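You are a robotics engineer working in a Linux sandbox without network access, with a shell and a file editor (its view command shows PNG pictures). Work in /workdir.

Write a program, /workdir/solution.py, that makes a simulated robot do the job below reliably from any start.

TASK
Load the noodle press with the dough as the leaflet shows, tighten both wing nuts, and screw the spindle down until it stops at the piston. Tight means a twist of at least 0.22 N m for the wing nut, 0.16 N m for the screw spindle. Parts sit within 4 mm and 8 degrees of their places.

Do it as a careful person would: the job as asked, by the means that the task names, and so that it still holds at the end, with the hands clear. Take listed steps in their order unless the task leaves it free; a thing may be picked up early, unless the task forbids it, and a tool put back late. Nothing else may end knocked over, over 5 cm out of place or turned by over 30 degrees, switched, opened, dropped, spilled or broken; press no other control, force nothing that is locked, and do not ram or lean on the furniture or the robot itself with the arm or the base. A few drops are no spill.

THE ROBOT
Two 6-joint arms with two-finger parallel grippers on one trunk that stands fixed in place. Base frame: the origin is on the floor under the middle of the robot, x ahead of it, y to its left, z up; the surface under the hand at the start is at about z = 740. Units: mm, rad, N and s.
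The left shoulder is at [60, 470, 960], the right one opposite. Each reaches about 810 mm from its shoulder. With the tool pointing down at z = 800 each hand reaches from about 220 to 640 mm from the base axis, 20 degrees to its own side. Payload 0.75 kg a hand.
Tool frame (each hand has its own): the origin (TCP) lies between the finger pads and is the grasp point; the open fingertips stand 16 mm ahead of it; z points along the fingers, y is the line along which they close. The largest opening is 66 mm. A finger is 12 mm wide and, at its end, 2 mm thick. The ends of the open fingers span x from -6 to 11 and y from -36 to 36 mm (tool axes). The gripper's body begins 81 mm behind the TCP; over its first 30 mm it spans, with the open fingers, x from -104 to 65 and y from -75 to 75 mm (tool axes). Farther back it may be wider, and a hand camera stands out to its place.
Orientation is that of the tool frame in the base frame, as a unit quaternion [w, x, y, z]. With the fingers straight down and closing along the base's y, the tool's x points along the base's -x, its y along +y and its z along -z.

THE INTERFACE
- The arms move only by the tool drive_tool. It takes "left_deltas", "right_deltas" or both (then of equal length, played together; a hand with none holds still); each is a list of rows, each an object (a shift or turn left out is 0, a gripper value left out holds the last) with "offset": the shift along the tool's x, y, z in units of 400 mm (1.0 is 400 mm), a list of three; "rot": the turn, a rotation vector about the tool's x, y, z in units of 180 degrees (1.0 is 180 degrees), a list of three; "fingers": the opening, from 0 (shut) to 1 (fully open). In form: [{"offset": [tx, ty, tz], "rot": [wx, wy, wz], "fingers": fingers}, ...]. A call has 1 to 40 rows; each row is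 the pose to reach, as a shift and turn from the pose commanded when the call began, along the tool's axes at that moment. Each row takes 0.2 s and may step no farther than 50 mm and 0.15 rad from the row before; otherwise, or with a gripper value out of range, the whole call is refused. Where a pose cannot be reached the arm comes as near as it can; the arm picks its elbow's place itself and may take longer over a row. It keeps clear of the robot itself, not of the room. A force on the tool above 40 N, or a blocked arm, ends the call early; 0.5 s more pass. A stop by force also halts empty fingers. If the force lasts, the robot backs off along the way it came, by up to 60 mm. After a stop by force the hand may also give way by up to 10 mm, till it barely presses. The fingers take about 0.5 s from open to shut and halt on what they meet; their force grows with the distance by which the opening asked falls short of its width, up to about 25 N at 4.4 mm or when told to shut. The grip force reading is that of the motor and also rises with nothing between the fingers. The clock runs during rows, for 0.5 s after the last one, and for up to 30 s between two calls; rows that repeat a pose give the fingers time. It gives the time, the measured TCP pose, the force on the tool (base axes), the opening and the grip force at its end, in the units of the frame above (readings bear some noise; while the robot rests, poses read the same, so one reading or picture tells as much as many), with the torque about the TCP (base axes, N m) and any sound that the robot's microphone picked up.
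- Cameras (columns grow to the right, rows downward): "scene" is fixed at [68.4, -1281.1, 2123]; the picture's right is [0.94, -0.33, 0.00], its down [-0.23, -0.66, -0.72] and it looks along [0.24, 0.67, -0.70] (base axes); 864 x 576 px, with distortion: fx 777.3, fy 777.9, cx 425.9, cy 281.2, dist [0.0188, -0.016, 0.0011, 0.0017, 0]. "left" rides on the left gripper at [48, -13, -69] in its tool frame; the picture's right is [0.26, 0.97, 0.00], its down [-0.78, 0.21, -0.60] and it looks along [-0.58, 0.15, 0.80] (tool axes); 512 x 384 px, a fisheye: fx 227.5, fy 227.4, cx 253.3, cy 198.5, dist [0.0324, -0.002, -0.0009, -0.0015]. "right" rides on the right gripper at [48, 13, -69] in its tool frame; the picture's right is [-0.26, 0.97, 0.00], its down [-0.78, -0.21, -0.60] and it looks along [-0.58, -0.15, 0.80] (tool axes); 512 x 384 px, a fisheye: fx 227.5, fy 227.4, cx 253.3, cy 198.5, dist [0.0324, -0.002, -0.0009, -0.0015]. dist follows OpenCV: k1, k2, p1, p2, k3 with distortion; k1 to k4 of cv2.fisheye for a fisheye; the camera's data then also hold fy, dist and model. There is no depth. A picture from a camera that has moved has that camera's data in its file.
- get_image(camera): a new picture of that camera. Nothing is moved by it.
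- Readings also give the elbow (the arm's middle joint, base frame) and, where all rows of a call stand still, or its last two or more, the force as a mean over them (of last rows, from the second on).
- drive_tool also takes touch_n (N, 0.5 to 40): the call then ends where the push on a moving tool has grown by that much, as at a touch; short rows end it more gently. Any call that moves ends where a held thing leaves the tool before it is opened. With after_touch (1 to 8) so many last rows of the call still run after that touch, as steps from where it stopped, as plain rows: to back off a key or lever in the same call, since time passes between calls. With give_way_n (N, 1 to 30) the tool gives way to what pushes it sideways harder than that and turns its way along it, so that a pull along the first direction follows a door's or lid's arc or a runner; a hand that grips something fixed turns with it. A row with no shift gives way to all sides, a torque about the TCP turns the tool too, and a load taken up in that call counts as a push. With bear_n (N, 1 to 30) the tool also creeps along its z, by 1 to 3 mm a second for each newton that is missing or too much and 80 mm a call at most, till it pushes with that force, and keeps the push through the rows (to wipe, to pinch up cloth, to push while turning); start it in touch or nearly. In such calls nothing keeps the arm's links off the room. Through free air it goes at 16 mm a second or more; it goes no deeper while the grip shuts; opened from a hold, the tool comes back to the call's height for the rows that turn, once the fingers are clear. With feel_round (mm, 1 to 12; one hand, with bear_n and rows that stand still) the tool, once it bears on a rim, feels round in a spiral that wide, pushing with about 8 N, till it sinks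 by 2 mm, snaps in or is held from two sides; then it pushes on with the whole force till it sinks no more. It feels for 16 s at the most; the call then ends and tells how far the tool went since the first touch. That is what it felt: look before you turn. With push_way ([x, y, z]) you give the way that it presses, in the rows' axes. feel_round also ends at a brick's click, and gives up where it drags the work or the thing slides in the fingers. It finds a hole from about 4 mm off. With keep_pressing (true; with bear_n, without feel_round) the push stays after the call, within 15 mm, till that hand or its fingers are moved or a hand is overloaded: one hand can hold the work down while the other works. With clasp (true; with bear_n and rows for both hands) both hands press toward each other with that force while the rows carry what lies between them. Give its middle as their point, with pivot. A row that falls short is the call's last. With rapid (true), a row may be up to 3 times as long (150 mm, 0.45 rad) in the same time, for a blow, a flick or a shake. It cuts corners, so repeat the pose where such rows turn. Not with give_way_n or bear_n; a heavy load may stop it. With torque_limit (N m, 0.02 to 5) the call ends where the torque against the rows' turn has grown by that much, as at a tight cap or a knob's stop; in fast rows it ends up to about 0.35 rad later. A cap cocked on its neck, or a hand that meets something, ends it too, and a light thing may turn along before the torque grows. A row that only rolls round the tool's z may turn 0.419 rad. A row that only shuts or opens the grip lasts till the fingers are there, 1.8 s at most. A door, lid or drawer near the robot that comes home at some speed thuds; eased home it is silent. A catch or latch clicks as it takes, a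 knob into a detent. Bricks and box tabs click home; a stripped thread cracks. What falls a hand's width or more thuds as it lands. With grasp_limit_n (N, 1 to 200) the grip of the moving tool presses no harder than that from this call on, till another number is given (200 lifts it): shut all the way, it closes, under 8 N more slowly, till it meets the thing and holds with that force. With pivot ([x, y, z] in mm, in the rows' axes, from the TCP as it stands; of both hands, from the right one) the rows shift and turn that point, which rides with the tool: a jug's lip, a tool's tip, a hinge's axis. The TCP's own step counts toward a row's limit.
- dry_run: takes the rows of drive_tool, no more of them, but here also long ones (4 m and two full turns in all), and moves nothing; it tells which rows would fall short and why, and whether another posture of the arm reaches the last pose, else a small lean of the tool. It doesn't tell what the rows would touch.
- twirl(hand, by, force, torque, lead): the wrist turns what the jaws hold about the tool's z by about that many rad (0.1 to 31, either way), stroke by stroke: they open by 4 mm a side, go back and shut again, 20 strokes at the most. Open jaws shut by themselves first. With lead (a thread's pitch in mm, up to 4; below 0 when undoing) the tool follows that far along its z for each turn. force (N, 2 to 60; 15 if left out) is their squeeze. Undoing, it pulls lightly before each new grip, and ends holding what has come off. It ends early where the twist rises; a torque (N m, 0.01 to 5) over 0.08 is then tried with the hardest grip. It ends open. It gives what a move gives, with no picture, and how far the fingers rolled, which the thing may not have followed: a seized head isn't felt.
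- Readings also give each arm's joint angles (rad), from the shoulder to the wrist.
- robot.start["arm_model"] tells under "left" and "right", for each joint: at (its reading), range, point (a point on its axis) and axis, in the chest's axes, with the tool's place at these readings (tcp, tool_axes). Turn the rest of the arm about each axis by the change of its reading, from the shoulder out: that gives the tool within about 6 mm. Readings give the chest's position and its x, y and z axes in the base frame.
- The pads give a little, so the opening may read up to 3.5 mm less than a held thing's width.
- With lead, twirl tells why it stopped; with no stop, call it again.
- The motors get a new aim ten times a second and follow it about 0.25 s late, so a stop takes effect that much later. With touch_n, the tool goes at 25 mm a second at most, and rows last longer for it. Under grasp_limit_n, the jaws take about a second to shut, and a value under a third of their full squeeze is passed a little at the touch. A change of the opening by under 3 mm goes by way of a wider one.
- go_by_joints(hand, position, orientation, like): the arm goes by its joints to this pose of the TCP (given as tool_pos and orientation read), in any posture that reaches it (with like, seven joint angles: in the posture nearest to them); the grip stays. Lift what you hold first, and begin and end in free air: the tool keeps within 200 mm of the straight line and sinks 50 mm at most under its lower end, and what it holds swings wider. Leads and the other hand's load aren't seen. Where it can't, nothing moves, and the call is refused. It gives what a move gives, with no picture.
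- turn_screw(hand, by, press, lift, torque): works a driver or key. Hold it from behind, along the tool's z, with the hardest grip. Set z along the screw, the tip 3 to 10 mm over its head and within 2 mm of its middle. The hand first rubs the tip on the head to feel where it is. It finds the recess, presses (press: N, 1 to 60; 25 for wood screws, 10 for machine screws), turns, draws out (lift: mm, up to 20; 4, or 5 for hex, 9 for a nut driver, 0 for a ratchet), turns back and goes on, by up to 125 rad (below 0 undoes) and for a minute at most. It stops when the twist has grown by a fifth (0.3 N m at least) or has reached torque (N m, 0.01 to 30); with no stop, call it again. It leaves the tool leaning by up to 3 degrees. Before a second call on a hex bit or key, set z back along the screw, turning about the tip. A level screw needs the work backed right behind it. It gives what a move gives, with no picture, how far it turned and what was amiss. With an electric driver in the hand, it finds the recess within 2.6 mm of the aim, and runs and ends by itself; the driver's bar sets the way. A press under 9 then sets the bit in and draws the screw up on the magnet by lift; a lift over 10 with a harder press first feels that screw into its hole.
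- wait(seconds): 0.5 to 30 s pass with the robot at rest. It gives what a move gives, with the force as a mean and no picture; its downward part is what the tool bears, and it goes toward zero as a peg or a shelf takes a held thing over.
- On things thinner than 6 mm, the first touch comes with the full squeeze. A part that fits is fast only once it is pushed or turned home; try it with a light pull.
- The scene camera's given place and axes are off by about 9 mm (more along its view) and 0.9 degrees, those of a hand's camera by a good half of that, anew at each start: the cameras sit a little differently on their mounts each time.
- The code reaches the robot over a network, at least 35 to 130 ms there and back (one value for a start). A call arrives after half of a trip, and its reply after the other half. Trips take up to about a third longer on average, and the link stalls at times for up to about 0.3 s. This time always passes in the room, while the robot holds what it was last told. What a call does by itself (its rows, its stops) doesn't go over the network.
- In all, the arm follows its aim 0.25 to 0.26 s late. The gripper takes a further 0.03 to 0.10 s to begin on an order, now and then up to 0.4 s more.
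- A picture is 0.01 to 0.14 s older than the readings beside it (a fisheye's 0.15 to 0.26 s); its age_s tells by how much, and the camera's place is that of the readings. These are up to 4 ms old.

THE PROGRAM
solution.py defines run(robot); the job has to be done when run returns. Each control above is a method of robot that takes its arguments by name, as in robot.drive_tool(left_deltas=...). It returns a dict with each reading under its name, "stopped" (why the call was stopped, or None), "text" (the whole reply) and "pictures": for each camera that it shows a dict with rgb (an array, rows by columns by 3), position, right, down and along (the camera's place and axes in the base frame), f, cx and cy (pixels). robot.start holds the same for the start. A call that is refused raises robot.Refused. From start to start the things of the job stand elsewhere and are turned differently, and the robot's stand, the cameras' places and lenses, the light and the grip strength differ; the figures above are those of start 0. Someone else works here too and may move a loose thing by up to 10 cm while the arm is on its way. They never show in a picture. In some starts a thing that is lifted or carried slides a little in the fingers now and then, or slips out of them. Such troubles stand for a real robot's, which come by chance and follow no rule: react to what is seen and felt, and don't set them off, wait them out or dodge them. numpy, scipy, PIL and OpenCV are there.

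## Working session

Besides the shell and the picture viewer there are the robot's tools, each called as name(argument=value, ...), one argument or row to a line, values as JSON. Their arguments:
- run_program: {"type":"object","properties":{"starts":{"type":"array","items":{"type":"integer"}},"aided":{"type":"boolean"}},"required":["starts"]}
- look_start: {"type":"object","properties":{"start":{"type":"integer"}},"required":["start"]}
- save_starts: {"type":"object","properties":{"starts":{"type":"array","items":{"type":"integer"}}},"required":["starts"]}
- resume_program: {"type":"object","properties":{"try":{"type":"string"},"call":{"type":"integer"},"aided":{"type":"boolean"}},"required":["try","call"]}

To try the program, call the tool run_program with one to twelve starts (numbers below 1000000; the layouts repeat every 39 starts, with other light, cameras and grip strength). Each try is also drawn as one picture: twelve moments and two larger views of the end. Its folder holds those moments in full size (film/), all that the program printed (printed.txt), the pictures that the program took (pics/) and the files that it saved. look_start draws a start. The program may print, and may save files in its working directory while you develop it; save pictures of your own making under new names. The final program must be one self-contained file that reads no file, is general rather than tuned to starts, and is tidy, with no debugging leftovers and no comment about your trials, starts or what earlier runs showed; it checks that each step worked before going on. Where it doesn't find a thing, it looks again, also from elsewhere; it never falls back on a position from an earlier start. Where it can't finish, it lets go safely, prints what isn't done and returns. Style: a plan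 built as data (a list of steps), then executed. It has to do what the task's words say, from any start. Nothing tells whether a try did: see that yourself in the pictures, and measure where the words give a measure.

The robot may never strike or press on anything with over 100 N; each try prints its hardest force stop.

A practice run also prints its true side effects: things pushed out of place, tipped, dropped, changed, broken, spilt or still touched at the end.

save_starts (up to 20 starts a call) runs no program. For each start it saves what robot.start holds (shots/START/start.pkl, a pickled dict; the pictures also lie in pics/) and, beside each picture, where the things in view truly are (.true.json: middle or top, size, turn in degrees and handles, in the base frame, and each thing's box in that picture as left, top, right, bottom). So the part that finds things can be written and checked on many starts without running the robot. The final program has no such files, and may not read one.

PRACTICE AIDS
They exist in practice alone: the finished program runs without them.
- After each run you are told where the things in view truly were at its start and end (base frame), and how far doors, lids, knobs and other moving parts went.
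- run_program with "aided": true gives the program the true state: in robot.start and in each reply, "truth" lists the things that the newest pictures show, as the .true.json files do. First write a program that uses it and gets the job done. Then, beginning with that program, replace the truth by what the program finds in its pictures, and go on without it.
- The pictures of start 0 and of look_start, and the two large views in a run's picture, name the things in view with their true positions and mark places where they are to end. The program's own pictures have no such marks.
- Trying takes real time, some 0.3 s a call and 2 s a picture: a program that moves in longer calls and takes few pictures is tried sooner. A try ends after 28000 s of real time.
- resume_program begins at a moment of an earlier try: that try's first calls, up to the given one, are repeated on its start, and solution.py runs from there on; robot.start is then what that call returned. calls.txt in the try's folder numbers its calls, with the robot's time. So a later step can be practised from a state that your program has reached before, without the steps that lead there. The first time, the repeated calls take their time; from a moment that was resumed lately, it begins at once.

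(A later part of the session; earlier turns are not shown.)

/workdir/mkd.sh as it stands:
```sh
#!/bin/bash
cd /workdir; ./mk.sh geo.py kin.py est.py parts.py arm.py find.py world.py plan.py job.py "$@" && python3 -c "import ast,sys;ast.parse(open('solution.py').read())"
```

run_program(
  starts=[236,237,238,239,240,241,242,243,244,245,246,247],
)

```text
start 236: the program ran to its end; ended at 995 s after 522 calls; force stops 0; side effects: none; picture: runs/070_start236/film.png
truly, at the start (base frame, mm): noodle disc middle [570.0, 303.0, 782.0], turned 62.0 degrees; press barrel middle [413.0, 220.0, 775.0], turned -110.0 degrees; rice dough roll middle [399.0, 147.0, 762.0], turned -94.0 degrees; piston middle [406.0, -92.0, 762.0], turned 101.0 degrees; bridge bar middle [503.0, -269.0, 750.0], turned -60.0 degrees; wing nut middle [337.0, -368.0, 752.0], turned -71.0 degrees; wing nut middle [418.0, -337.0, 752.0], turned 36.0 degrees; screw spindle middle [542.0, 250.0, 786.0], turned -28.0 degrees; press stand middle [544.0, 20.0, 844.0], turned -90.0 degrees
truly, at the end (base frame, mm): press barrel middle [518.0, 20.0, 862.0], turned -118.0 degrees; piston middle [518.0, 20.0, 894.0], turned 123.0 degrees; bridge bar middle [517.0, 19.0, 931.0], turned -88.0 degrees; wing nut middle [519.0, -38.0, 947.0], turned -140.0 degrees; wing nut middle [516.0, 78.0, 947.0], turned -77.0 degrees; screw spindle middle [517.0, 19.0, 963.0], turned -44.0 degrees; steel saucer middle [420.0, 340.0, 745.0], turned 90.0 degrees; parts block middle [554.0, 276.0, 760.0], turned -119.0 degrees
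The press is loaded, and the wing nuts and the spindle are tight.

start 237: the program ran to its end; ended at 1702 s after 585 calls; force stops 0; side effects: none; picture: runs/070_start237/film.png
truly, at the start (base frame, mm): noodle disc middle [539.0, 385.0, 782.0], turned 100.0 degrees; press barrel middle [467.0, 226.0, 775.0], turned 136.0 degrees; rice dough roll middle [570.0, 233.0, 762.0], turned -19.0 degrees; piston middle [350.0, -127.0, 762.0], turned -49.0 degrees; bridge bar middle [424.0, -136.0, 750.0], turned -98.0 degrees; wing nut middle [336.0, -247.0, 752.0], turned -180.0 degrees; wing nut middle [399.0, -320.0, 752.0], turned -151.0 degrees; screw spindle middle [549.0, 326.0, 786.0], turned 10.0 degrees; press stand middle [544.0, 70.0, 844.0], turned -90.0 degrees; steel saucer middle [420.0, 390.0, 745.0], turned 90.0 degrees; parts block middle [544.0, 355.0, 760.0], turned -80.0 degrees
truly, at the end (base frame, mm): press barrel middle [517.0, 70.0, 862.0], turned 128.0 degrees; piston middle [517.0, 70.0, 894.0], turned -21.0 degrees; bridge bar middle [516.0, 69.0, 931.0], turned 92.0 degrees; wing nut middle [515.0, 127.0, 947.0], turned 72.0 degrees; wing nut middle [518.0, 11.0, 947.0], turned -134.0 degrees; screw spindle middle [516.0, 69.0, 963.0], turned -134.0 degrees; steel saucer middle [420.0, 390.0, 745.0], turned 90.0 degrees; parts block middle [544.0, 355.0, 760.0], turned -81.0 degrees; press stand middle [541.0, 69.0, 844.0], turned -88.0 degrees
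While trying to slide the press within reach for screwing: the nut 2 lies where no hand can take hold of it.
While trying to slide the press within reach for screwing: the nut 2 lies where no hand can take hold of it.
While trying to slide the press within reach for screwing: the nut 2 lies where no hand can take hold of it.
The press is loaded, and the wing nuts and the spindle are tight.

start 238: the program ran to its end; ended at 915 s after 488 calls; force stops 0; side effects: none; picture: runs/070_start238/film.png
truly, at the start (base frame, mm): noodle disc middle [559.0, 244.0, 782.0], turned 63.0 degrees; press barrel middle [441.0, 329.0, 775.0], turned -95.0 degrees; rice dough roll middle [290.0, -57.0, 762.0], turned 172.0 degrees; piston middle [316.0, -261.0, 762.0], turned 74.0 degrees; bridge bar middle [461.0, -399.0, 750.0], turned 159.0 degrees; wing nut middle [515.0, -182.0, 752.0], turned -90.0 degrees; wing nut middle [362.0, -321.0, 752.0], turned 179.0 degrees; screw spindle middle [531.0, 190.0, 786.0], turned -27.0 degrees; press stand middle [444.0, -30.0, 844.0], turned -90.0 degrees; steel saucer middle [320.0, 290.0, 745.0], turned 90.0 degrees; parts block middle [545.0, 217.0, 760.0], turned -117.0 degrees
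truly, at the end (base frame, mm): press barrel middle [423.0, -32.0, 862.0], turned -127.0 degrees; piston middle [423.0, -33.0, 894.0], turned 96.0 degrees; bridge bar middle [423.0, -31.0, 931.0], turned 92.0 degrees; wing nut middle [425.0, -89.0, 947.0], turned -138.0 degrees; wing nut middle [421.0, 26.0, 947.0], turned -100.0 degrees; screw spindle middle [423.0, -31.0, 963.0], turned -66.0 degrees; steel saucer middle [320.0, 290.0, 745.0], turned 90.0 degrees; parts block middle [544.0, 218.0, 760.0], turned -118.0 degrees; press stand middle [447.0, -31.0, 844.0], turned -88.0 degrees; leaflet middle [673.0, -210.0, 873.0], turned -85.0 degrees
The press is loaded, and the wing nuts and the spindle are tight.

start 239: the program ran to its end; ended at 938 s after 502 calls; force stops 0; side effects: none; picture: runs/070_start239/film.png
truly, at the start (base frame, mm): noodle disc middle [493.0, 342.0, 782.0], turned 113.0 degrees; press barrel middle [341.0, 63.0, 775.0], turned -8.0 degrees; rice dough roll middle [545.0, 449.0, 762.0], turned 86.0 degrees; piston middle [311.0, -89.0, 762.0], turned -38.0 degrees; bridge bar middle [595.0, -193.0, 750.0], turned 163.0 degrees; wing nut middle [435.0, -256.0, 752.0], turned 56.0 degrees; wing nut middle [351.0, -340.0, 752.0], turned -25.0 degrees; screw spindle middle [516.0, 287.0, 786.0], turned 23.0 degrees; press stand middle [494.0, 20.0, 844.0], turned -90.0 degrees; steel saucer middle [370.0, 340.0, 745.0], turned 90.0 degrees; parts block middle [504.0, 315.0, 760.0], turned -67.0 degrees
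truly, at the end (base frame, mm): press barrel middle [472.0, 19.0, 862.0], turned -2.0 degrees; piston middle [473.0, 19.0, 894.0], turned -25.0 degrees; bridge bar middle [471.0, 19.0, 931.0], turned -87.0 degrees; wing nut middle [469.0, 77.0, 947.0], turned 74.0 degrees; wing nut middle [473.0, -39.0, 947.0], turned 39.0 degrees; screw spindle middle [471.0, 19.0, 963.0], turned -46.0 degrees; steel saucer middle [370.0, 340.0, 745.0], turned 90.0 degrees; parts block middle [503.0, 315.0, 760.0], turned -68.0 degrees
While trying to stand the barrel on the disc: the barrel is not where it was.
The press is loaded, and the wing nuts and the spindle are tight.

start 240: the program ran to its end; ended at 1046 s after 521 calls; force stops 0; side effects: none; picture: runs/070_start240/film.png
truly, at the start (base frame, mm): noodle disc middle [576.0, 330.0, 782.0], turned 102.0 degrees; press barrel middle [316.0, 149.0, 775.0], turned 85.0 degrees; rice dough roll middle [414.0, 474.0, 762.0], turned 160.0 degrees; piston middle [411.0, -186.0, 762.0], turned -58.0 degrees; bridge bar middle [303.0, -178.0, 750.0], turned 91.0 degrees; wing nut middle [465.0, -265.0, 752.0], turned -166.0 degrees; wing nut middle [328.0, -446.0, 752.0], turned 155.0 degrees; screw spindle middle [589.0, 271.0, 786.0], turned 12.0 degrees; press stand middle [494.0, 20.0, 844.0], turned -90.0 degrees; steel saucer middle [370.0, 340.0, 745.0], turned 90.0 degrees; parts block middle [583.0, 301.0, 760.0], turned -78.0 degrees; leaflet middle [661.0, -362.0, 873.0], turned -85.0 degrees
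truly, at the end (base frame, mm): press barrel middle [473.0, 19.0, 862.0], turned 83.0 degrees; piston middle [474.0, 19.0, 894.0], turned -40.0 degrees; bridge bar middle [473.0, 19.0, 931.0], turned 92.0 degrees; wing nut middle [471.0, 76.0, 947.0], turned 95.0 degrees; wing nut middle [474.0, -40.0, 947.0], turned -139.0 degrees; screw spindle middle [473.0, 19.0, 963.0], turned -65.0 degrees; steel saucer middle [370.0, 340.0, 745.0], turned 90.0 degrees; parts block middle [583.0, 301.0, 760.0], turned -78.0 degrees; leaflet middle [661.0, -362.0, 873.0], turned -85.0 degrees
While trying to set the piston on the dough: stopped in row 11 (right hand): the held thing left the tool; the commanded pose is now the measured one.
The press is loaded, and the wing nuts and the spindle are tight.

start 241: the program ran to its end; ended at 1072 s after 564 calls; force stops 0; side effects: none; picture: runs/070_start241/film.png
truly, at the start (base frame, mm): noodle disc middle [669.0, 189.0, 782.0], turned 80.0 degrees; press barrel middle [319.0, 46.0, 775.0], turned -153.0 degrees; rice dough roll middle [341.0, 171.0, 762.0], turned -100.0 degrees; piston middle [299.0, -62.0, 762.0], turned -105.0 degrees; bridge bar middle [566.0, -223.0, 750.0], turned 87.0 degrees; wing nut middle [492.0, -168.0, 752.0], turned 7.0 degrees; wing nut middle [435.0, -252.0, 752.0], turned 123.0 degrees; screw spindle middle [659.0, 130.0, 786.0], turned -10.0 degrees; press stand middle [494.0, 20.0, 844.0], turned -90.0 degrees; steel saucer middle [370.0, 340.0, 745.0], turned 90.0 degrees; parts block middle [664.0, 160.0, 760.0], turned -100.0 degrees
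truly, at the end (base frame, mm): press barrel middle [470.0, 20.0, 862.0], turned -141.0 degrees; piston middle [471.0, 19.0, 894.0], turned 41.0 degrees; bridge bar middle [470.0, 21.0, 931.0], turned 91.0 degrees; wing nut middle [469.0, 80.0, 947.0], turned 152.0 degrees; wing nut middle [472.0, -36.0, 947.0], turned -142.0 degrees; screw spindle middle [470.0, 21.0, 963.0], turned -74.0 degrees; steel saucer middle [370.0, 340.0, 745.0], turned 90.0 degrees
While trying to set the piston on the dough: the piston is held so that it cannot be fitted.
While trying to set the piston on the dough: the piston is held so that it cannot be fitted.
The press is loaded, and the wing nuts and the spindle are tight.

start 242: the program ran to its end; ended at 937 s after 479 calls; force stops 0; side effects: none; picture: runs/070_start242/film.png
truly, at the start (base frame, mm): noodle disc middle [523.0, 286.0, 782.0], turned 63.0 degrees; press barrel middle [438.0, 491.0, 775.0], turned 98.0 degrees; rice dough roll middle [304.0, 146.0, 762.0], turned -131.0 degrees; piston middle [277.0, 12.0, 762.0], turned -149.0 degrees; bridge bar middle [370.0, -188.0, 750.0], turned -177.0 degrees; wing nut middle [475.0, -69.0, 752.0], turned 38.0 degrees; wing nut middle [527.0, -277.0, 752.0], turned 167.0 degrees; screw spindle middle [496.0, 233.0, 786.0], turned -27.0 degrees; press stand middle [444.0, 70.0, 844.0], turned -90.0 degrees; parts block middle [510.0, 260.0, 760.0], turned -117.0 degrees; leaflet middle [699.0, -178.0, 873.0], turned -86.0 degrees; steel saucer middle [320.0, 390.0, 745.0], turned 90.0 degrees
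truly, at the end (base frame, mm): press barrel middle [419.0, 69.0, 862.0], turned -6.0 degrees; piston middle [419.0, 68.0, 894.0], turned -117.0 degrees; bridge bar middle [418.0, 70.0, 931.0], turned -89.0 degrees; wing nut middle [419.0, 11.0, 947.0], turned 39.0 degrees; wing nut middle [418.0, 127.0, 947.0], turned -28.0 degrees; screw spindle middle [418.0, 70.0, 963.0], turned 140.0 degrees; steel saucer middle [320.0, 390.0, 745.0], turned 90.0 degrees; parts block middle [509.0, 260.0, 760.0], turned -118.0 degrees; press stand middle [443.0, 69.0, 844.0], turned -89.0 degrees
The press is loaded, and the wing nuts and the spindle are tight.

start 243: the program ran to its end; ended at 990 s after 519 calls; force stops 0; side effects: none; picture: runs/070_start243/film.png
truly, at the start (base frame, mm): noodle disc middle [621.0, 295.0, 782.0], turned 73.0 degrees; press barrel middle [676.0, 128.0, 775.0], turned 99.0 degrees; rice dough roll middle [300.0, 405.0, 762.0], turned -106.0 degrees; piston middle [335.0, -66.0, 762.0], turned 175.0 degrees; bridge bar middle [350.0, -358.0, 750.0], turned -18.0 degrees; wing nut middle [416.0, -193.0, 752.0], turned -3.0 degrees; wing nut middle [520.0, -266.0, 752.0], turned 129.0 degrees; screw spindle middle [603.0, 238.0, 786.0], turned -17.0 degrees; press stand middle [494.0, 20.0, 844.0], turned -90.0 degrees; steel saucer middle [370.0, 340.0, 745.0], turned 90.0 degrees; leaflet middle [660.0, -308.0, 873.0], turned -91.0 degrees; parts block middle [612.0, 266.0, 760.0], turned -107.0 degrees
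truly, at the end (base frame, mm): press barrel middle [468.0, 19.0, 862.0], turned 117.0 degrees; piston middle [467.0, 19.0, 894.0], turned -118.0 degrees; bridge bar middle [468.0, 19.0, 931.0], turned 92.0 degrees; wing nut middle [467.0, 77.0, 947.0], turned -165.0 degrees; wing nut middle [470.0, -39.0, 947.0], turned -136.0 degrees; screw spindle middle [468.0, 19.0, 963.0], turned -54.0 degrees; steel saucer middle [370.0, 340.0, 745.0], turned 90.0 degrees; leaflet middle [660.0, -308.0, 873.0], turned -91.0 degrees; parts block middle [611.0, 267.0, 760.0], turned -107.0 degrees
The press is loaded, and the wing nuts and the spindle are tight.

start 244: the program ran to its end; ended at 1012 s after 517 calls; force stops 0; side effects: none; picture: runs/070_start244/film.png
truly, at the start (base frame, mm): noodle disc middle [698.0, 292.0, 782.0], turned 114.0 degrees; press barrel middle [337.0, 254.0, 775.0], turned 60.0 degrees; rice dough roll middle [434.0, 240.0, 762.0], turned 8.0 degrees; piston middle [375.0, -99.0, 762.0], turned -122.0 degrees; bridge bar middle [495.0, -201.0, 750.0], turned -2.0 degrees; wing nut middle [383.0, -204.0, 752.0], turned 158.0 degrees; wing nut middle [564.0, -269.0, 752.0], turned -142.0 degrees; screw spindle middle [722.0, 237.0, 786.0], turned 24.0 degrees; press stand middle [544.0, 70.0, 844.0], turned -90.0 degrees
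truly, at the end (base frame, mm): press barrel middle [522.0, 71.0, 862.0], turned 66.0 degrees; piston middle [521.0, 71.0, 894.0], turned -85.0 degrees; bridge bar middle [520.0, 70.0, 931.0], turned 92.0 degrees; wing nut middle [519.0, 129.0, 947.0], turned 40.0 degrees; wing nut middle [522.0, 13.0, 947.0], turned -139.0 degrees; screw spindle middle [520.0, 70.0, 963.0], turned -79.0 degrees; steel saucer middle [420.0, 390.0, 745.0], turned 90.0 degrees; press stand middle [545.0, 71.0, 844.0], turned -89.0 degrees
While trying to stand the barrel on the disc: the barrel is not where it was.
The press is loaded, and the wing nuts and the spindle are tight.

start 245: the program ran to its end; ended at 931 s after 479 calls; force stops 0; side effects: none; picture: runs/070_start245/film.png
truly, at the start (base frame, mm): noodle disc middle [532.0, 307.0, 782.0], turned 77.0 degrees; press barrel middle [325.0, 92.0, 775.0], turned -157.0 degrees; rice dough roll middle [645.0, 89.0, 762.0], turned 5.0 degrees; piston middle [382.0, -236.0, 762.0], turned 52.0 degrees; bridge bar middle [502.0, -243.0, 750.0], turned -33.0 degrees; wing nut middle [309.0, -189.0, 752.0], turned 142.0 degrees; wing nut middle [513.0, -333.0, 752.0], turned 100.0 degrees; screw spindle middle [518.0, 248.0, 786.0], turned -13.0 degrees; press stand middle [494.0, 20.0, 844.0], turned -90.0 degrees; steel saucer middle [370.0, 340.0, 745.0], turned 90.0 degrees; parts block middle [525.0, 278.0, 760.0], turned -103.0 degrees
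truly, at the end (base frame, mm): press barrel middle [470.0, 20.0, 862.0], turned -149.0 degrees; piston middle [469.0, 19.0, 894.0], turned 93.0 degrees; bridge bar middle [469.0, 21.0, 931.0], turned 91.0 degrees; wing nut middle [468.0, 78.0, 947.0], turned 102.0 degrees; wing nut middle [471.0, -38.0, 947.0], turned 41.0 degrees; screw spindle middle [469.0, 21.0, 963.0], turned -59.0 degrees; steel saucer middle [370.0, 340.0, 745.0], turned 90.0 degrees; parts block middle [524.0, 277.0, 760.0], turned -103.0 degrees; press stand middle [494.0, 21.0, 844.0], turned -89.0 degrees
The press is loaded, and the wing nuts and the spindle are tight.

start 246: the program ran to its end; ended at 1070 s after 546 calls; force stops 1, the hardest at 40 N; side effects: none; picture: runs/070_start246/film.png
truly, at the start (base frame, mm): noodle disc middle [578.0, 323.0, 782.0], turned 53.0 degrees; press barrel middle [412.0, 279.0, 775.0], turned -74.0 degrees; rice dough roll middle [363.0, 129.0, 762.0], turned -165.0 degrees; piston middle [351.0, 7.0, 762.0], turned -110.0 degrees; bridge bar middle [621.0, -165.0, 750.0], turned 112.0 degrees; wing nut middle [509.0, -169.0, 752.0], turned -65.0 degrees; wing nut middle [359.0, -224.0, 752.0], turned -166.0 degrees; screw spindle middle [542.0, 275.0, 786.0], turned -37.0 degrees; press stand middle [544.0, 70.0, 844.0], turned -90.0 degrees; steel saucer middle [420.0, 390.0, 745.0], turned 90.0 degrees; parts block middle [560.0, 299.0, 760.0], turned -127.0 degrees
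truly, at the end (base frame, mm): press barrel middle [514.0, 66.0, 862.0], turned -96.0 degrees; piston middle [514.0, 65.0, 894.0], turned -163.0 degrees; bridge bar middle [514.0, 65.0, 931.0], turned -88.0 degrees; wing nut middle [516.0, 7.0, 947.0], turned -141.0 degrees; wing nut middle [512.0, 123.0, 947.0], turned -168.0 degrees; screw spindle middle [514.0, 65.0, 963.0], turned -38.0 degrees; steel saucer middle [420.0, 390.0, 745.0], turned 90.0 degrees; parts block middle [559.0, 299.0, 760.0], turned -128.0 degrees; press stand middle [538.0, 66.0, 844.0], turned -88.0 degrees
While trying to slide the press within reach for screwing: stopped in row 1 (right hand): the force on the tool passed its limit at 40 N (the readings are from after the stop); the commanded pose is now the measured one.
The press is loaded, and the wing nuts and the spindle are tight.

start 247: the program ran to its end; ended at 1062 s after 542 calls; force stops 0; side effects: none; picture: runs/070_start247/film.png
truly, at the start (base frame, mm): noodle disc middle [630.0, 325.0, 782.0], turned 61.0 degrees; press barrel middle [344.0, 69.0, 775.0], turned -165.0 degrees; rice dough roll middle [404.0, 258.0, 762.0], turned -145.0 degrees; piston middle [392.0, -40.0, 762.0], turned 145.0 degrees; bridge bar middle [539.0, -227.0, 750.0], turned -43.0 degrees; wing nut middle [405.0, -138.0, 752.0], turned -121.0 degrees; wing nut middle [323.0, -237.0, 752.0], turned -159.0 degrees; screw spindle middle [601.0, 273.0, 786.0], turned -29.0 degrees; press stand middle [544.0, 70.0, 844.0], turned -90.0 degrees; steel saucer middle [420.0, 390.0, 745.0], turned 90.0 degrees
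truly, at the end (base frame, mm): press barrel middle [521.0, 67.0, 862.0], turned -160.0 degrees; piston middle [521.0, 67.0, 894.0], turned -95.0 degrees; bridge bar middle [519.0, 67.0, 931.0], turned -89.0 degrees; wing nut middle [521.0, 9.0, 947.0], turned 39.0 degrees; wing nut middle [519.0, 125.0, 947.0], turned 13.0 degrees; screw spindle middle [519.0, 67.0, 963.0], turned -73.0 degrees; steel saucer middle [420.0, 390.0, 745.0], turned 90.0 degrees; parts block middle [615.0, 300.0, 760.0], turned -120.0 degrees; press stand middle [544.0, 67.0, 844.0], turned -89.0 degrees
While trying to set the piston on the dough: the piston is not where it was.
The press is loaded, and the wing nuts and the spindle are tight.
```

```bash
cd /workdir; ls runs/070_start246; wc -l runs/070_start246/calls.txt; grep -n -i "stop" runs/070_start246/calls.txt | head; sed -n 265,400p plan.py
```

```text
calls.txt
film
film.png
pics
printed.txt
solution.py
546 runs/070_start246/calls.txt

POST_OPENING, BACK_OFF = 38.0, 45.0


def slide_path(corners, pace=12.0):
    """The stand's poses from corner to corner, a row for each."""
    return [pose for a, b in zip(corners, corners[1:]) for pose in between(a, b, rows_needed(a, b, pace, 0.05))]


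def with_stand_at(things, riders, pose):
    moved = pose @ inverse(things['stand'])
    return {name: moved @ place if name == 'stand' or name in riders else place for name, place in things.items()}


def plan_post_grasp(things, riders, hand, corners):
    """The best grasp on a hand's post for the whole way, in the stand's frame, after its merit."""
    side, best = SIDE[hand], (-99.0, None)
    path = corners[:1] + slide_path(corners, 60.0)
    rooms = [Room(with_stand_at(things, riders, pose)) for pose in path]
    for height, lean, heading in itertools.product((135, 120), (-40, -55, -70, 40, 55, 70), range(35, 111, 15)):
        yaw = math.radians(-side * heading + 180 * (lean < 0))
        grasp = upright(0, side * STUD_SPACING, 0, yaw) @ pinch(height, 6, math.radians(lean))
        merit = np.inf
        for k, (room, pose) in enumerate(zip(rooms, path)):
            backs = (0, BACK_OFF) if k in (0, len(path) - 1) else (0,)
            merit = min(merit, room.merit(hand, [pose @ grasp @ frame(-Z * back) for back in backs], POST_OPENING))
            if merit <= best[0]:
                break
        best = max(best, (merit, grasp), key=lambda entry: entry[0])
    return best


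def ways_between(start, goal):
    """The stand's ways to a goal, as lists of corners: straight, or round one corner."""
    return ([start, goal], [start, upright(goal[0, 3], start[1, 3], TABLE, yaw_of(start)), goal],
            [start, upright(start[0, 3], goal[1, 3], TABLE, yaw_of(goal)), goal])


def swept(corners):
    """Points of the stand's lower part all along a way, and of the table under it at the end."""
    legs = SKINS['stand'][SKINS['stand'][:, 2] < 100][::3]
    return np.vstack([carry(pose, legs) for pose in slide_path(corners)[1:]] + [carry(corners[-1], legs * [1, 1, 0.1])])


def in_the_way(things, names, corners):
    """Those of the named things that the stand would come too near on its way."""
    points, first = swept(corners), carry(corners[0], SKINS['stand'])
    rooms = {name: Room({name: things[name]}) for name in names}
    return [name for name, room in rooms.items() if room.round(points) < min(14.0, room.round(first) - 1)]


def plan_holds(things, riders, corners):
    """Each hand's grasp for sliding the stand along a way, or None."""
    grasps = {hand: plan_post_grasp(things, riders, hand, corners) for hand in SIDE}
    if any(merit <= 2 for merit, _ in grasps.values()):
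        return None
    return {hand: grasp for hand, (_, grasp) in grasps.items()}


def in_screwing_reach(stand, slack=0.0):
    """Whether the right hand, pointing straight down, reaches both studs and well over the spindle."""
    spots = carry(stand, [(0, STUD_SPACING, 245), (0, -STUD_SPACING, 245), (0, 0, 305)])
    return all(380 < stretch('right', pointing(spot, 0)) < 592 + slack for spot in spots)


def spots_round(start, edge, far_x, far_y, far_turn):
    """Places for the stand with all feet on the table; the nearest first."""
    steps = lattice((shift_of(X), far_x, far_x // 10 + 1), (shift_of(Y), far_y, far_y // 10 + 1),
                    (spin_of(Z), far_turn, round(8 * far_turn) + 1))
    steps = sorted(steps, key=lambda step: np.linalg.norm(step[:2]) + 60 * abs(step[5]))
    spots = (nudge(start, step) for step in steps)
    return (spot for spot in spots if carry(spot, SKINS['stand'])[:, 0].min() > edge + 18)


SMALL_PARTS = ('bar', 'nut 1', 'nut 2')


def plan_work_spot(things, riders, edge):
    """The way to a place where the rest can be fitted, and the small parts that have to be set aside for it."""
    others, best = [name for name in things if name != 'stand' and name not in riders], (np.inf, None, None)
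    spots = filter(in_screwing_reach, spots_round(things['stand'], edge, 260, 300, 0.25))
    for count, spot in enumerate(itertools.islice(spots, 40)):
        if count > best[0]:
            break
        layout = with_stand_at(things, riders, spot)
        ways = [(in_the_way(things, others, corners), corners) for corners in ways_between(things['stand'], spot)]
        ways = [(blockers, corners) for blockers, corners in ways if set(blockers) <= set(SMALL_PARTS)]
        if not ways:
            continue
        blockers, corners = min(ways, key=lambda way: len(way[0]))
        if count + 20 * len(blockers) >= best[0]:
            continue
        for name in SMALL_PARTS:
            if name not in blockers and plan_carry(layout, name, 4.0).hand is None:
                blockers.append(name)
            layout[name] = seat_pose(layout, name, SEATS[name].rest, math.pi / 2)
        cost = count + 20 * len(blockers) + 4 * max(0.0, 6 - plan_carry(layout, 'spindle').merit)
        staying = {name: pose for name, pose in things.items() if name not in blockers}
        if cost < best[0] and plan_holds(staying, riders, corners):
            best = (cost, corners, blockers)
    return best[1:]


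def plan_way_aside(things, riders, edge, name, to_seat):
    """The stand's shortest way to a place where it lets a part be taken, or be fitted too; or None.

    Once the barrel is filled, it stays within reach for screwing.
    """
    start, others = things['stand'], [other for other in things if other != 'stand' and other not in riders]
    if name in riders:
        return None
    alone = plan_carry({other: things[other] for other in others}, name, LAST_RESORT, to_seat=False)
    least = 1.0 if to_seat else min(-13.0, alone.merit - 3)
    if alone.hand is None or plan_carry(things, name, least, to_seat=to_seat).hand:
        return None
    spots = (spot for spot in spots_round(start, edge, 160, 160, 0.5)
             if 'piston' not in riders or in_screwing_reach(spot))
    for spot in itertools.islice((spot for spot in spots if not in_the_way(things, others, [start, spot])), 1, 400):
        if (plan_carry(with_stand_at(things, riders, spot), name, least, to_seat=to_seat).hand
                and plan_holds(things, riders, [start, spot])):
            return [start, spot]
    return None


def free_places(things, name, hand, hold, slant, edge, aside, keep_off=None):
    """Where a held part can be put on the table at that slant, and the tool's pose there; first about so far aside."""
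    room, points = Room(things, name), SKINS[kind_of(name)]
    taken = cKDTree(np.vstack([room.points] + ([] if keep_off is None else [keep_off])) * [1, 1, 0])
    for step in sorted(lattice((shift_of(X), 210, 15), (shift_of(Y), 210, 15)), key=np.linalg.norm):
        for yaw in np.radians(range(-150, 180, 60)):
            place = upright(370 + step[0], aside * SIDE[hand] + step[1], TABLE, yaw)
            pose, outline = place @ frame(axes=turn(hold[1, :3] * slant)), carry(place, points)
            tool = lifted(pose, TABLE - carry(pose, points)[:, 2].min()) @ inverse(hold)
            if (outline[:, 0].min() > max(edge + 40, 270) and np.abs(outline[:, 1]).max() < 540
                    and room.off_walls(outline) > 50 and taken.query(outline * [1, 1, 0])[0].min() > 45
                    and room.merit(hand, [tool, lifted(tool, RISE)], OPEN) > 6):
```

View /workdir/runs/070_start237/film.png

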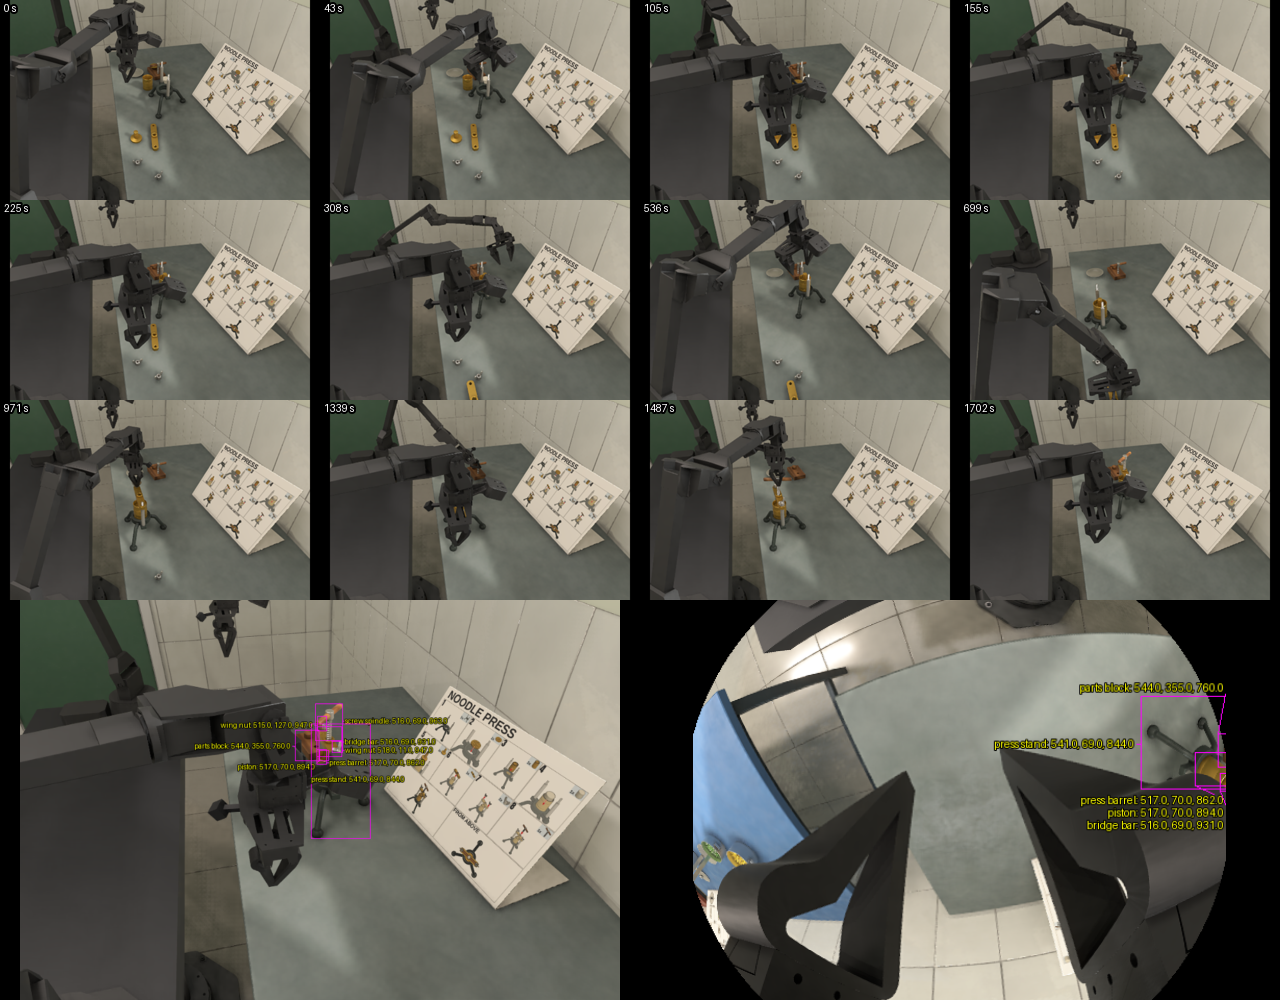

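View /workdir/runs/070_start246/film.png

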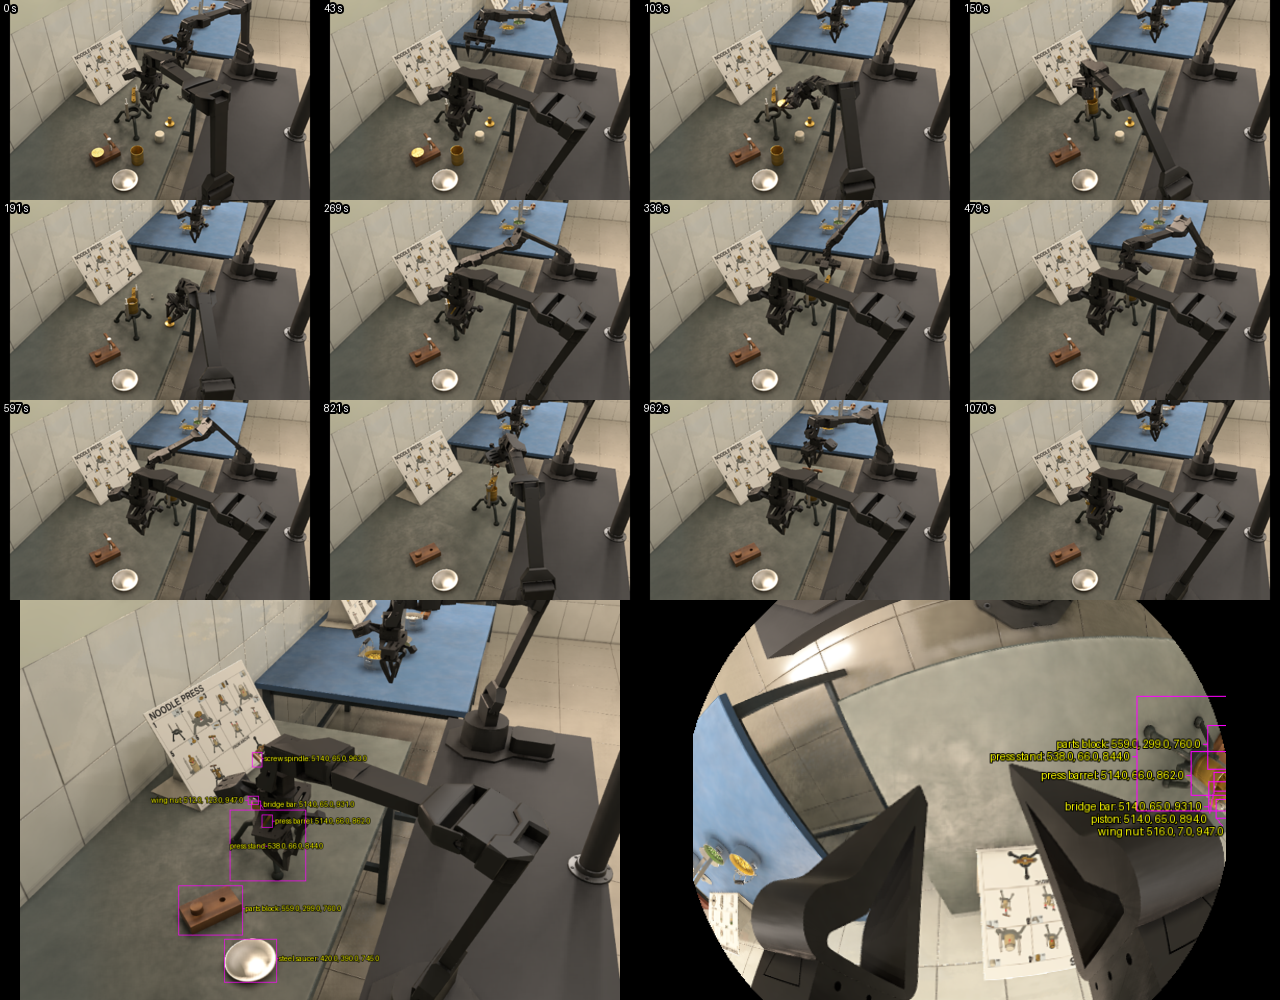

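```bash
cd /workdir; echo '{"last":6,"most":75}' > cfg.json; ./mkd.sh debug.py; cat find.py | sed -n 1,136p; sed -n 100,160p parts.py
```

```text
from geo import *
from kin import *
from est import *
from parts import *


# ---------------------------------------------------------------- finding things

CELL, LAYER = 4.0, 10.0
GRID_X, GRID_Y, GRID_Z = np.arange(160, 980, CELL), np.arange(-680, 680, CELL), TABLE + np.arange(5, 100, LAYER)
GRID = np.stack(np.meshgrid(GRID_X, GRID_Y, [0.0], indexing='ij'), axis=-1)[:, :, 0]


def fit_all(shots, pose, doubt, anchor):
    """Refine a pose to several shots at once, and give how well it fits; each is (picture, camera, solids, others)."""
    prior = np.diag(doubt ** -2)

    def fitted(picture, camera, solids, others, doubt, reach, anchor):
        back, axes = inverse(camera), block_diag(camera[:3, :3], camera[:3, :3])
        seen, share, information = fit(picture, solids, back @ pose, axes.T * doubt, others, (reach,), back @ anchor)
        return camera @ seen, share, axes @ information @ axes.T

    for reach in (8, 6, 4, 3, 2, 2):
        fits = [fitted(*shot, doubt, reach, anchor) for shot in shots]
        pull = sum((information + prior) @ gap(seen, anchor) for seen, _, information in fits)
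        pose = nudge(anchor, np.linalg.solve(prior + sum(information for _, _, information in fits), pull))
    return pose, np.mean([fitted(*shot, doubt / 100, 2, pose)[1] for shot in shots])


def find_mount(views, told):
    """Where the tool truly is in its camera's frame, from the fingers at several openings; and how well that fits."""
    grid, guesses = lattice((shift_of(X), 18, 25), (shift_of(Y), 18, 25), (shift_of(Z), 2.5, 3)), []
    shots = [(view.picture, frame(), fingers_shape(view.width), ()) for view in views]
    for picture, _, solids, _ in shots:
        found = [search(picture, solids, nudge(told, shift_of(Z * depth)), grid) for depth in np.linspace(-28, 28, 9)]
        guesses += [pose for pose, _ in sorted(found, key=lambda entry: -entry[1])[:3]]
    return max((fit_all(shots, pose, np.repeat([5, 0.005], 3), told) for pose in guesses), key=lambda entry: entry[1])


def unhidden(picture, scene):
    """Which pixels show neither a thing of the scene nor the lens's rim."""
    pixels = np.stack(np.meshgrid(np.arange(1.5, picture.width, 4), np.arange(1.5, picture.height, 4)), axis=-1)
    depth, _ = cast(scene, np.zeros(3), picture.rays(pixels.reshape(-1, 2)))
    clear = np.isinf(depth).reshape(pixels.shape[:2]) & picture.inside(pixels, 0)
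    return cv2.resize(cv2.erode(clear.astype(np.uint8), np.ones((3, 3))), (picture.width, picture.height),
                      interpolation=cv2.INTER_NEAREST) > 0


def shown_at(picture, camera, clear, height):
    """The cells of the grid that a picture shows at that height, and the rows and columns of their pixels."""
    cells = np.nonzero(np.linalg.norm(GRID[..., :2] - camera[:2, 3], axis=-1) < 480)
    pixels = picture.pixels(carry(inverse(camera), GRID[cells] + Z * height))
    cols, rows = np.rint(np.clip(pixels, 0, [picture.width - 1, picture.height - 1])).astype(int).T
    shown = picture.inside(pixels) & clear[rows, cols]
    return (cells[0][shown], cells[1][shown]), (rows[shown], cols[shown])


def likeness(picture, camera, clear):
    """For each stuff, how much each pixel looks like it rather than like the table."""
    cells, pixels = shown_at(picture, camera, clear, TABLE)
    shade = np.log(picture.colour + 8)
    middle = shade[pixels][(np.abs(GRID[cells][:, :2] - [480, 0]) < [170, 480]).all(axis=1)]
    ratio = shade - np.median(middle if len(middle) > 50 else shade[clear], axis=0)
    plain = (clear & (np.abs(ratio @ GREY) < 0.4) & (np.abs(ratio @ YELLOW) < 0.12)).astype(np.float32)
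    ratio -= cv2.blur(ratio * plain[..., None], (71, 71)) / (cv2.blur(plain, (71, 71))[..., None] + 0.03)
    speck = np.abs((shade - np.log(cv2.medianBlur(picture.rgb, 25) + 8.0)) @ GREY)
    dark, white, yellow, red, speck = (np.clip(value, 0, 1).astype(np.float16) for value in (
        ratio @ GREY / -0.45, ratio @ GREY / 0.3, (ratio @ YELLOW - 0.1) / 0.35,
        (ratio[..., 0] - ratio[..., 1] - 0.25) / 0.15, speck / 0.25))
    steel = speck * (1 - yellow)
    return {IRON: dark * (1 - yellow), POST: steel, STEEL: steel, SHINE: np.maximum(steel, white * (1 - yellow)),
            BRASS: np.maximum(yellow * (1 - red), 0.5 * white), DOUGH: white * (1 - yellow), WOOD: red}


def layers_in(sights):
    """A function that gives how much all pictures together show a stuff over the grid at a height.

    sights holds (picture, camera, unhidden pixels, likeness).
    """
    @functools.lru_cache(None)
    def layer(height, stuff):
        total, count = np.zeros(GRID.shape[:2], np.float32), np.full(GRID.shape[:2], 0.5, np.float32)
        for picture, camera, clear, like in sights:
            cells, pixels = shown_at(picture, camera, clear, height)
            total[cells] += like[stuff][pixels]
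            count[cells] += 1
        return total / count

    return layer


def likely_poses(layer, kind, rest, period, allowed, most, lifts=(0,)):
    """The likeliest poses, with their scores, of a thing that rests so and looks the same when turned by period.

    Each level slice of the thing is matched against the layer at its height.
    """
    slices = {}
    for solid in MARKS[kind]:
        points = carry(rest, skin([solid], 3.0))
        for height in GRID_Z:
            cut = points[np.abs(points[:, 2] - height) <= LAYER / 2]
            if len(cut) > 5:
                slices.setdefault((height, solid.stuff), []).append(cut)
    reach = max(np.linalg.norm(cut[:, :2], axis=1).max() for cuts in slices.values() for cut in cuts)
    half, yaws = int(reach / CELL) + 8, np.arange(0, period + 1e-6, min(15 / reach, 0.5))
    window = tuple(slice(max(cells.min() - half, 0), cells.max() + half) for cells in np.nonzero(allowed))
    scores = np.zeros((len(yaws), len(lifts)) + allowed[window].shape, np.float32)
    for ((height, stuff), cuts), (k, yaw) in itertools.product(slices.items(), enumerate(yaws)):
        shape = np.zeros((2 * half + 1, 2 * half + 1), np.float32)
        for cut in cuts:
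            corners = np.rint(cut @ about_z(yaw).T / CELL)[:, [1, 0]].astype(np.int32) + half
            cv2.fillConvexPoly(shape, cv2.convexHull(np.ascontiguousarray(corners)), 1)
        margin = cv2.dilate(shape, np.ones((9, 9))) - cv2.dilate(shape, np.ones((3, 3)))
        kernel = (shape / shape.sum() - margin / margin.sum()) / len(slices)
        scores[k] += [cv2.filter2D(layer(height + lift, stuff)[window], -1, kernel) for lift in lifts]
    best, found, apart = np.where(allowed[window], scores.max(axis=(0, 1)), -1), [], max(5, half // 5)
    for _ in range(most):
        i, j = np.unravel_index(best.argmax(), best.shape)
        k, lift = np.unravel_index(scores[..., i, j].argmax(), scores.shape[:2])
        found.append((upright(*GRID[window][i, j, :2], lifts[lift], yaws[k]) @ rest, best[i, j]))
        best[max(i - apart, 0):i + apart + 1, max(j - apart, 0):j + apart + 1] = -1
    return found


def table_edge(sights, behind):
    """The x of the table's front edge: the last strong, long, straight edge that lies before the given x."""
    steps = []
    for picture, camera, clear, _ in sights:
        cells, pixels = shown_at(picture, camera, clear, TABLE)
        laid = np.full(GRID.shape, np.nan)
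        laid[cells] = np.log(picture.colour[pixels] + 8)
        steps.append(np.minimum(np.linalg.norm(laid[2:] - laid[:-2], axis=-1), 0.25)[:, np.abs(GRID_Y) < 450])
    steps = np.hstack(steps)
    profile = np.nansum(steps, axis=1) / (np.isfinite(steps).sum(axis=1) + 20)
    profile = (profile - np.roll(profile, -4))[GRID_X[1:-1] < behind]
    return GRID_X[1:-1][np.flatnonzero(profile >= 0.75 * profile.max())[-1]]
            count = max(8, int(2 * math.pi * solid.radius / pitch))
            angles = np.linspace(0, 2 * math.pi, count, endpoint=False)[:, None]
            ring = solid.radius * (np.cos(angles) * u + np.sin(angles) * v)
            points += [ring + centre for centre in np.linspace(solid.a, solid.b, int(solid.length / pitch) + 2)]
        elif isinstance(solid, Ball):
            ways = unit(lattice(*[(shift_of(way), 1, 4) for way in (X, Y, Z)])[:, :3])
            points.append(solid.centre + solid.radius * ways)
        else:
            points += [np.linspace(a, b, int(np.linalg.norm(a - b) / pitch) + 2)
                       for a, b in itertools.combinations(solid.corners, 2)]
    points = np.vstack(points)
    return points[np.unique(np.round(points / (0.4 * pitch)), axis=0, return_index=True)[1]]


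SKINS = {kind: skin(solids) for kind, solids in SHAPES.items()}
STANDING = frame(Z * TABLE)
RESTS = {
    'stand': [(upright(0, 0, TABLE, k * 2 * math.pi / 3 - 1), 2 * math.pi / 3) for k in range(3)],
    'leaflet': [(upright(0, 0, TABLE, -0.6), 1.2)],
    'block': [(STANDING, math.pi)],
    'saucer': [(STANDING, 0)],
    'disc': [(frame(Z * (TABLE + 40)), 0)],
    'barrel': [(STANDING, 0)],
    'dough': [(STANDING, 0)],
    'piston': [(STANDING, 0)],
    'bar': [(STANDING, math.pi)],
    'nut': [(STANDING, math.pi)],
    'spindle': [(STANDING, math.pi)],
}
ROUND = ('disc', 'barrel', 'dough', 'piston', 'saucer')


def toppled(kind, tilt, roll=0):
    """How a part rests on the table when it is rolled about its axis and leans by that many degrees."""
    pose = frame(axes=turn(X * math.radians(tilt)) @ about_z(math.radians(roll)))
    points = carry(pose, SKINS[kind])
    return frame(np.r_[-points[:, :2].mean(axis=0), TABLE - points[:, 2].min()]) @ pose


FALLEN = {
    'disc': [(STANDING, 0)],
    'barrel': [(toppled('barrel', 90), math.pi)],
    'dough': [(upright(0, 0, 0, k * math.pi / 8) @ toppled('dough', 90), 0) for k in range(8)],
    'piston': [(toppled('piston', 112), 2 * math.pi)],
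    'bar': [(toppled('bar', 90), 2 * math.pi)],
    'nut': [(upright(0, 0, 0, k * math.pi / 6) @ toppled('nut', tilt, roll), 0)
            for tilt, roll in ((90, 0), (120, 0), (58, 90)) for k in range(12)],
    'spindle': [(toppled('spindle', 87), 2 * math.pi), (frame(Z * (TABLE + 24)), math.pi)],
}


def any_rests(kind):
    """A choice of all the ways in which a part may lean on other things."""
    tilts = range(0, 91 if kind in ('disc', 'barrel', 'dough') else 121, 15 if kind == 'disc' else 22)
    return [(toppled(kind, tilt, roll), 2 * math.pi) for tilt in tilts
            for roll in range(0, 180 if tilt and kind not in ROUND else 1, 45)]
```

run_program(
  starts=[237,246],
  aided=true,
)

```text
start 237: the program ran to its end; ended at 314 s after 157 calls; force stops 0; side effects: none; picture: runs/071_start237/film.png
truly, at the start (base frame, mm): noodle disc middle [539.0, 385.0, 782.0], turned 100.0 degrees; press barrel middle [467.0, 226.0, 775.0], turned 136.0 degrees; rice dough roll middle [570.0, 233.0, 762.0], turned -19.0 degrees; piston middle [350.0, -127.0, 762.0], turned -49.0 degrees; bridge bar middle [424.0, -136.0, 750.0], turned -98.0 degrees; wing nut middle [336.0, -247.0, 752.0], turned -180.0 degrees; wing nut middle [399.0, -320.0, 752.0], turned -151.0 degrees; screw spindle middle [549.0, 326.0, 786.0], turned 10.0 degrees; press stand middle [544.0, 70.0, 844.0], turned -90.0 degrees; steel saucer middle [420.0, 390.0, 745.0], turned 90.0 degrees; parts block middle [544.0, 355.0, 760.0], turned -80.0 degrees
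truly, at the end (base frame, mm): press barrel middle [378.0, -87.0, 862.0], turned 127.0 degrees; piston middle [379.0, -87.0, 894.0], turned -93.0 degrees; bridge bar middle [397.0, -402.0, 750.0], turned -150.0 degrees; wing nut middle [336.0, -247.0, 752.0], turned -180.0 degrees; wing nut middle [399.0, -320.0, 752.0], turned -151.0 degrees; screw spindle middle [549.0, 326.0, 786.0], turned 10.0 degrees; press stand middle [403.0, -87.0, 844.0], turned -89.0 degrees; parts block middle [544.0, 355.0, 760.0], turned -80.0 degrees; steel saucer middle [420.0, 390.0, 745.0], turned 90.0 degrees; leaflet middle [812.0, -80.0, 873.0], turned -80.0 degrees
While trying to put the dough into the barrel: the dough is not where it was.
  #73
0@0 1@4 2@33 3@52 4@71 5@100 6@124 end@157 t313 cpu60 pics55

start 246: the program ran to its end; ended at 293 s after 147 calls; force stops 0; side effects: none; picture: runs/071_start246/film.png
truly, at the start (base frame, mm): noodle disc middle [578.0, 323.0, 782.0], turned 53.0 degrees; press barrel middle [412.0, 279.0, 775.0], turned -74.0 degrees; rice dough roll middle [363.0, 129.0, 762.0], turned -165.0 degrees; piston middle [351.0, 7.0, 762.0], turned -110.0 degrees; bridge bar middle [621.0, -165.0, 750.0], turned 112.0 degrees; wing nut middle [509.0, -169.0, 752.0], turned -65.0 degrees; wing nut middle [359.0, -224.0, 752.0], turned -166.0 degrees; screw spindle middle [542.0, 275.0, 786.0], turned -37.0 degrees; press stand middle [544.0, 70.0, 844.0], turned -90.0 degrees; steel saucer middle [420.0, 390.0, 745.0], turned 90.0 degrees; parts block middle [560.0, 299.0, 760.0], turned -127.0 degrees
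truly, at the end (base frame, mm): press barrel middle [377.0, -89.0, 862.0], turned -112.0 degrees; piston middle [377.0, -89.0, 894.0], turned -169.0 degrees; bridge bar middle [365.0, -401.0, 750.0], turned -90.0 degrees; wing nut middle [509.0, -169.0, 752.0], turned -65.0 degrees; wing nut middle [359.0, -224.0, 752.0], turned -166.0 degrees; screw spindle middle [542.0, 275.0, 786.0], turned -37.0 degrees; press stand middle [401.0, -91.0, 844.0], turned -93.0 degrees; parts block middle [560.0, 299.0, 760.0], turned -127.0 degrees; steel saucer middle [420.0, 390.0, 745.0], turned 90.0 degrees; leaflet middle [811.0, -243.0, 873.0], turned -101.0 degrees
0@0 1@4 2@33 3@52 4@71 5@88 6@106 end@147 t293 cpu52 pics50
```

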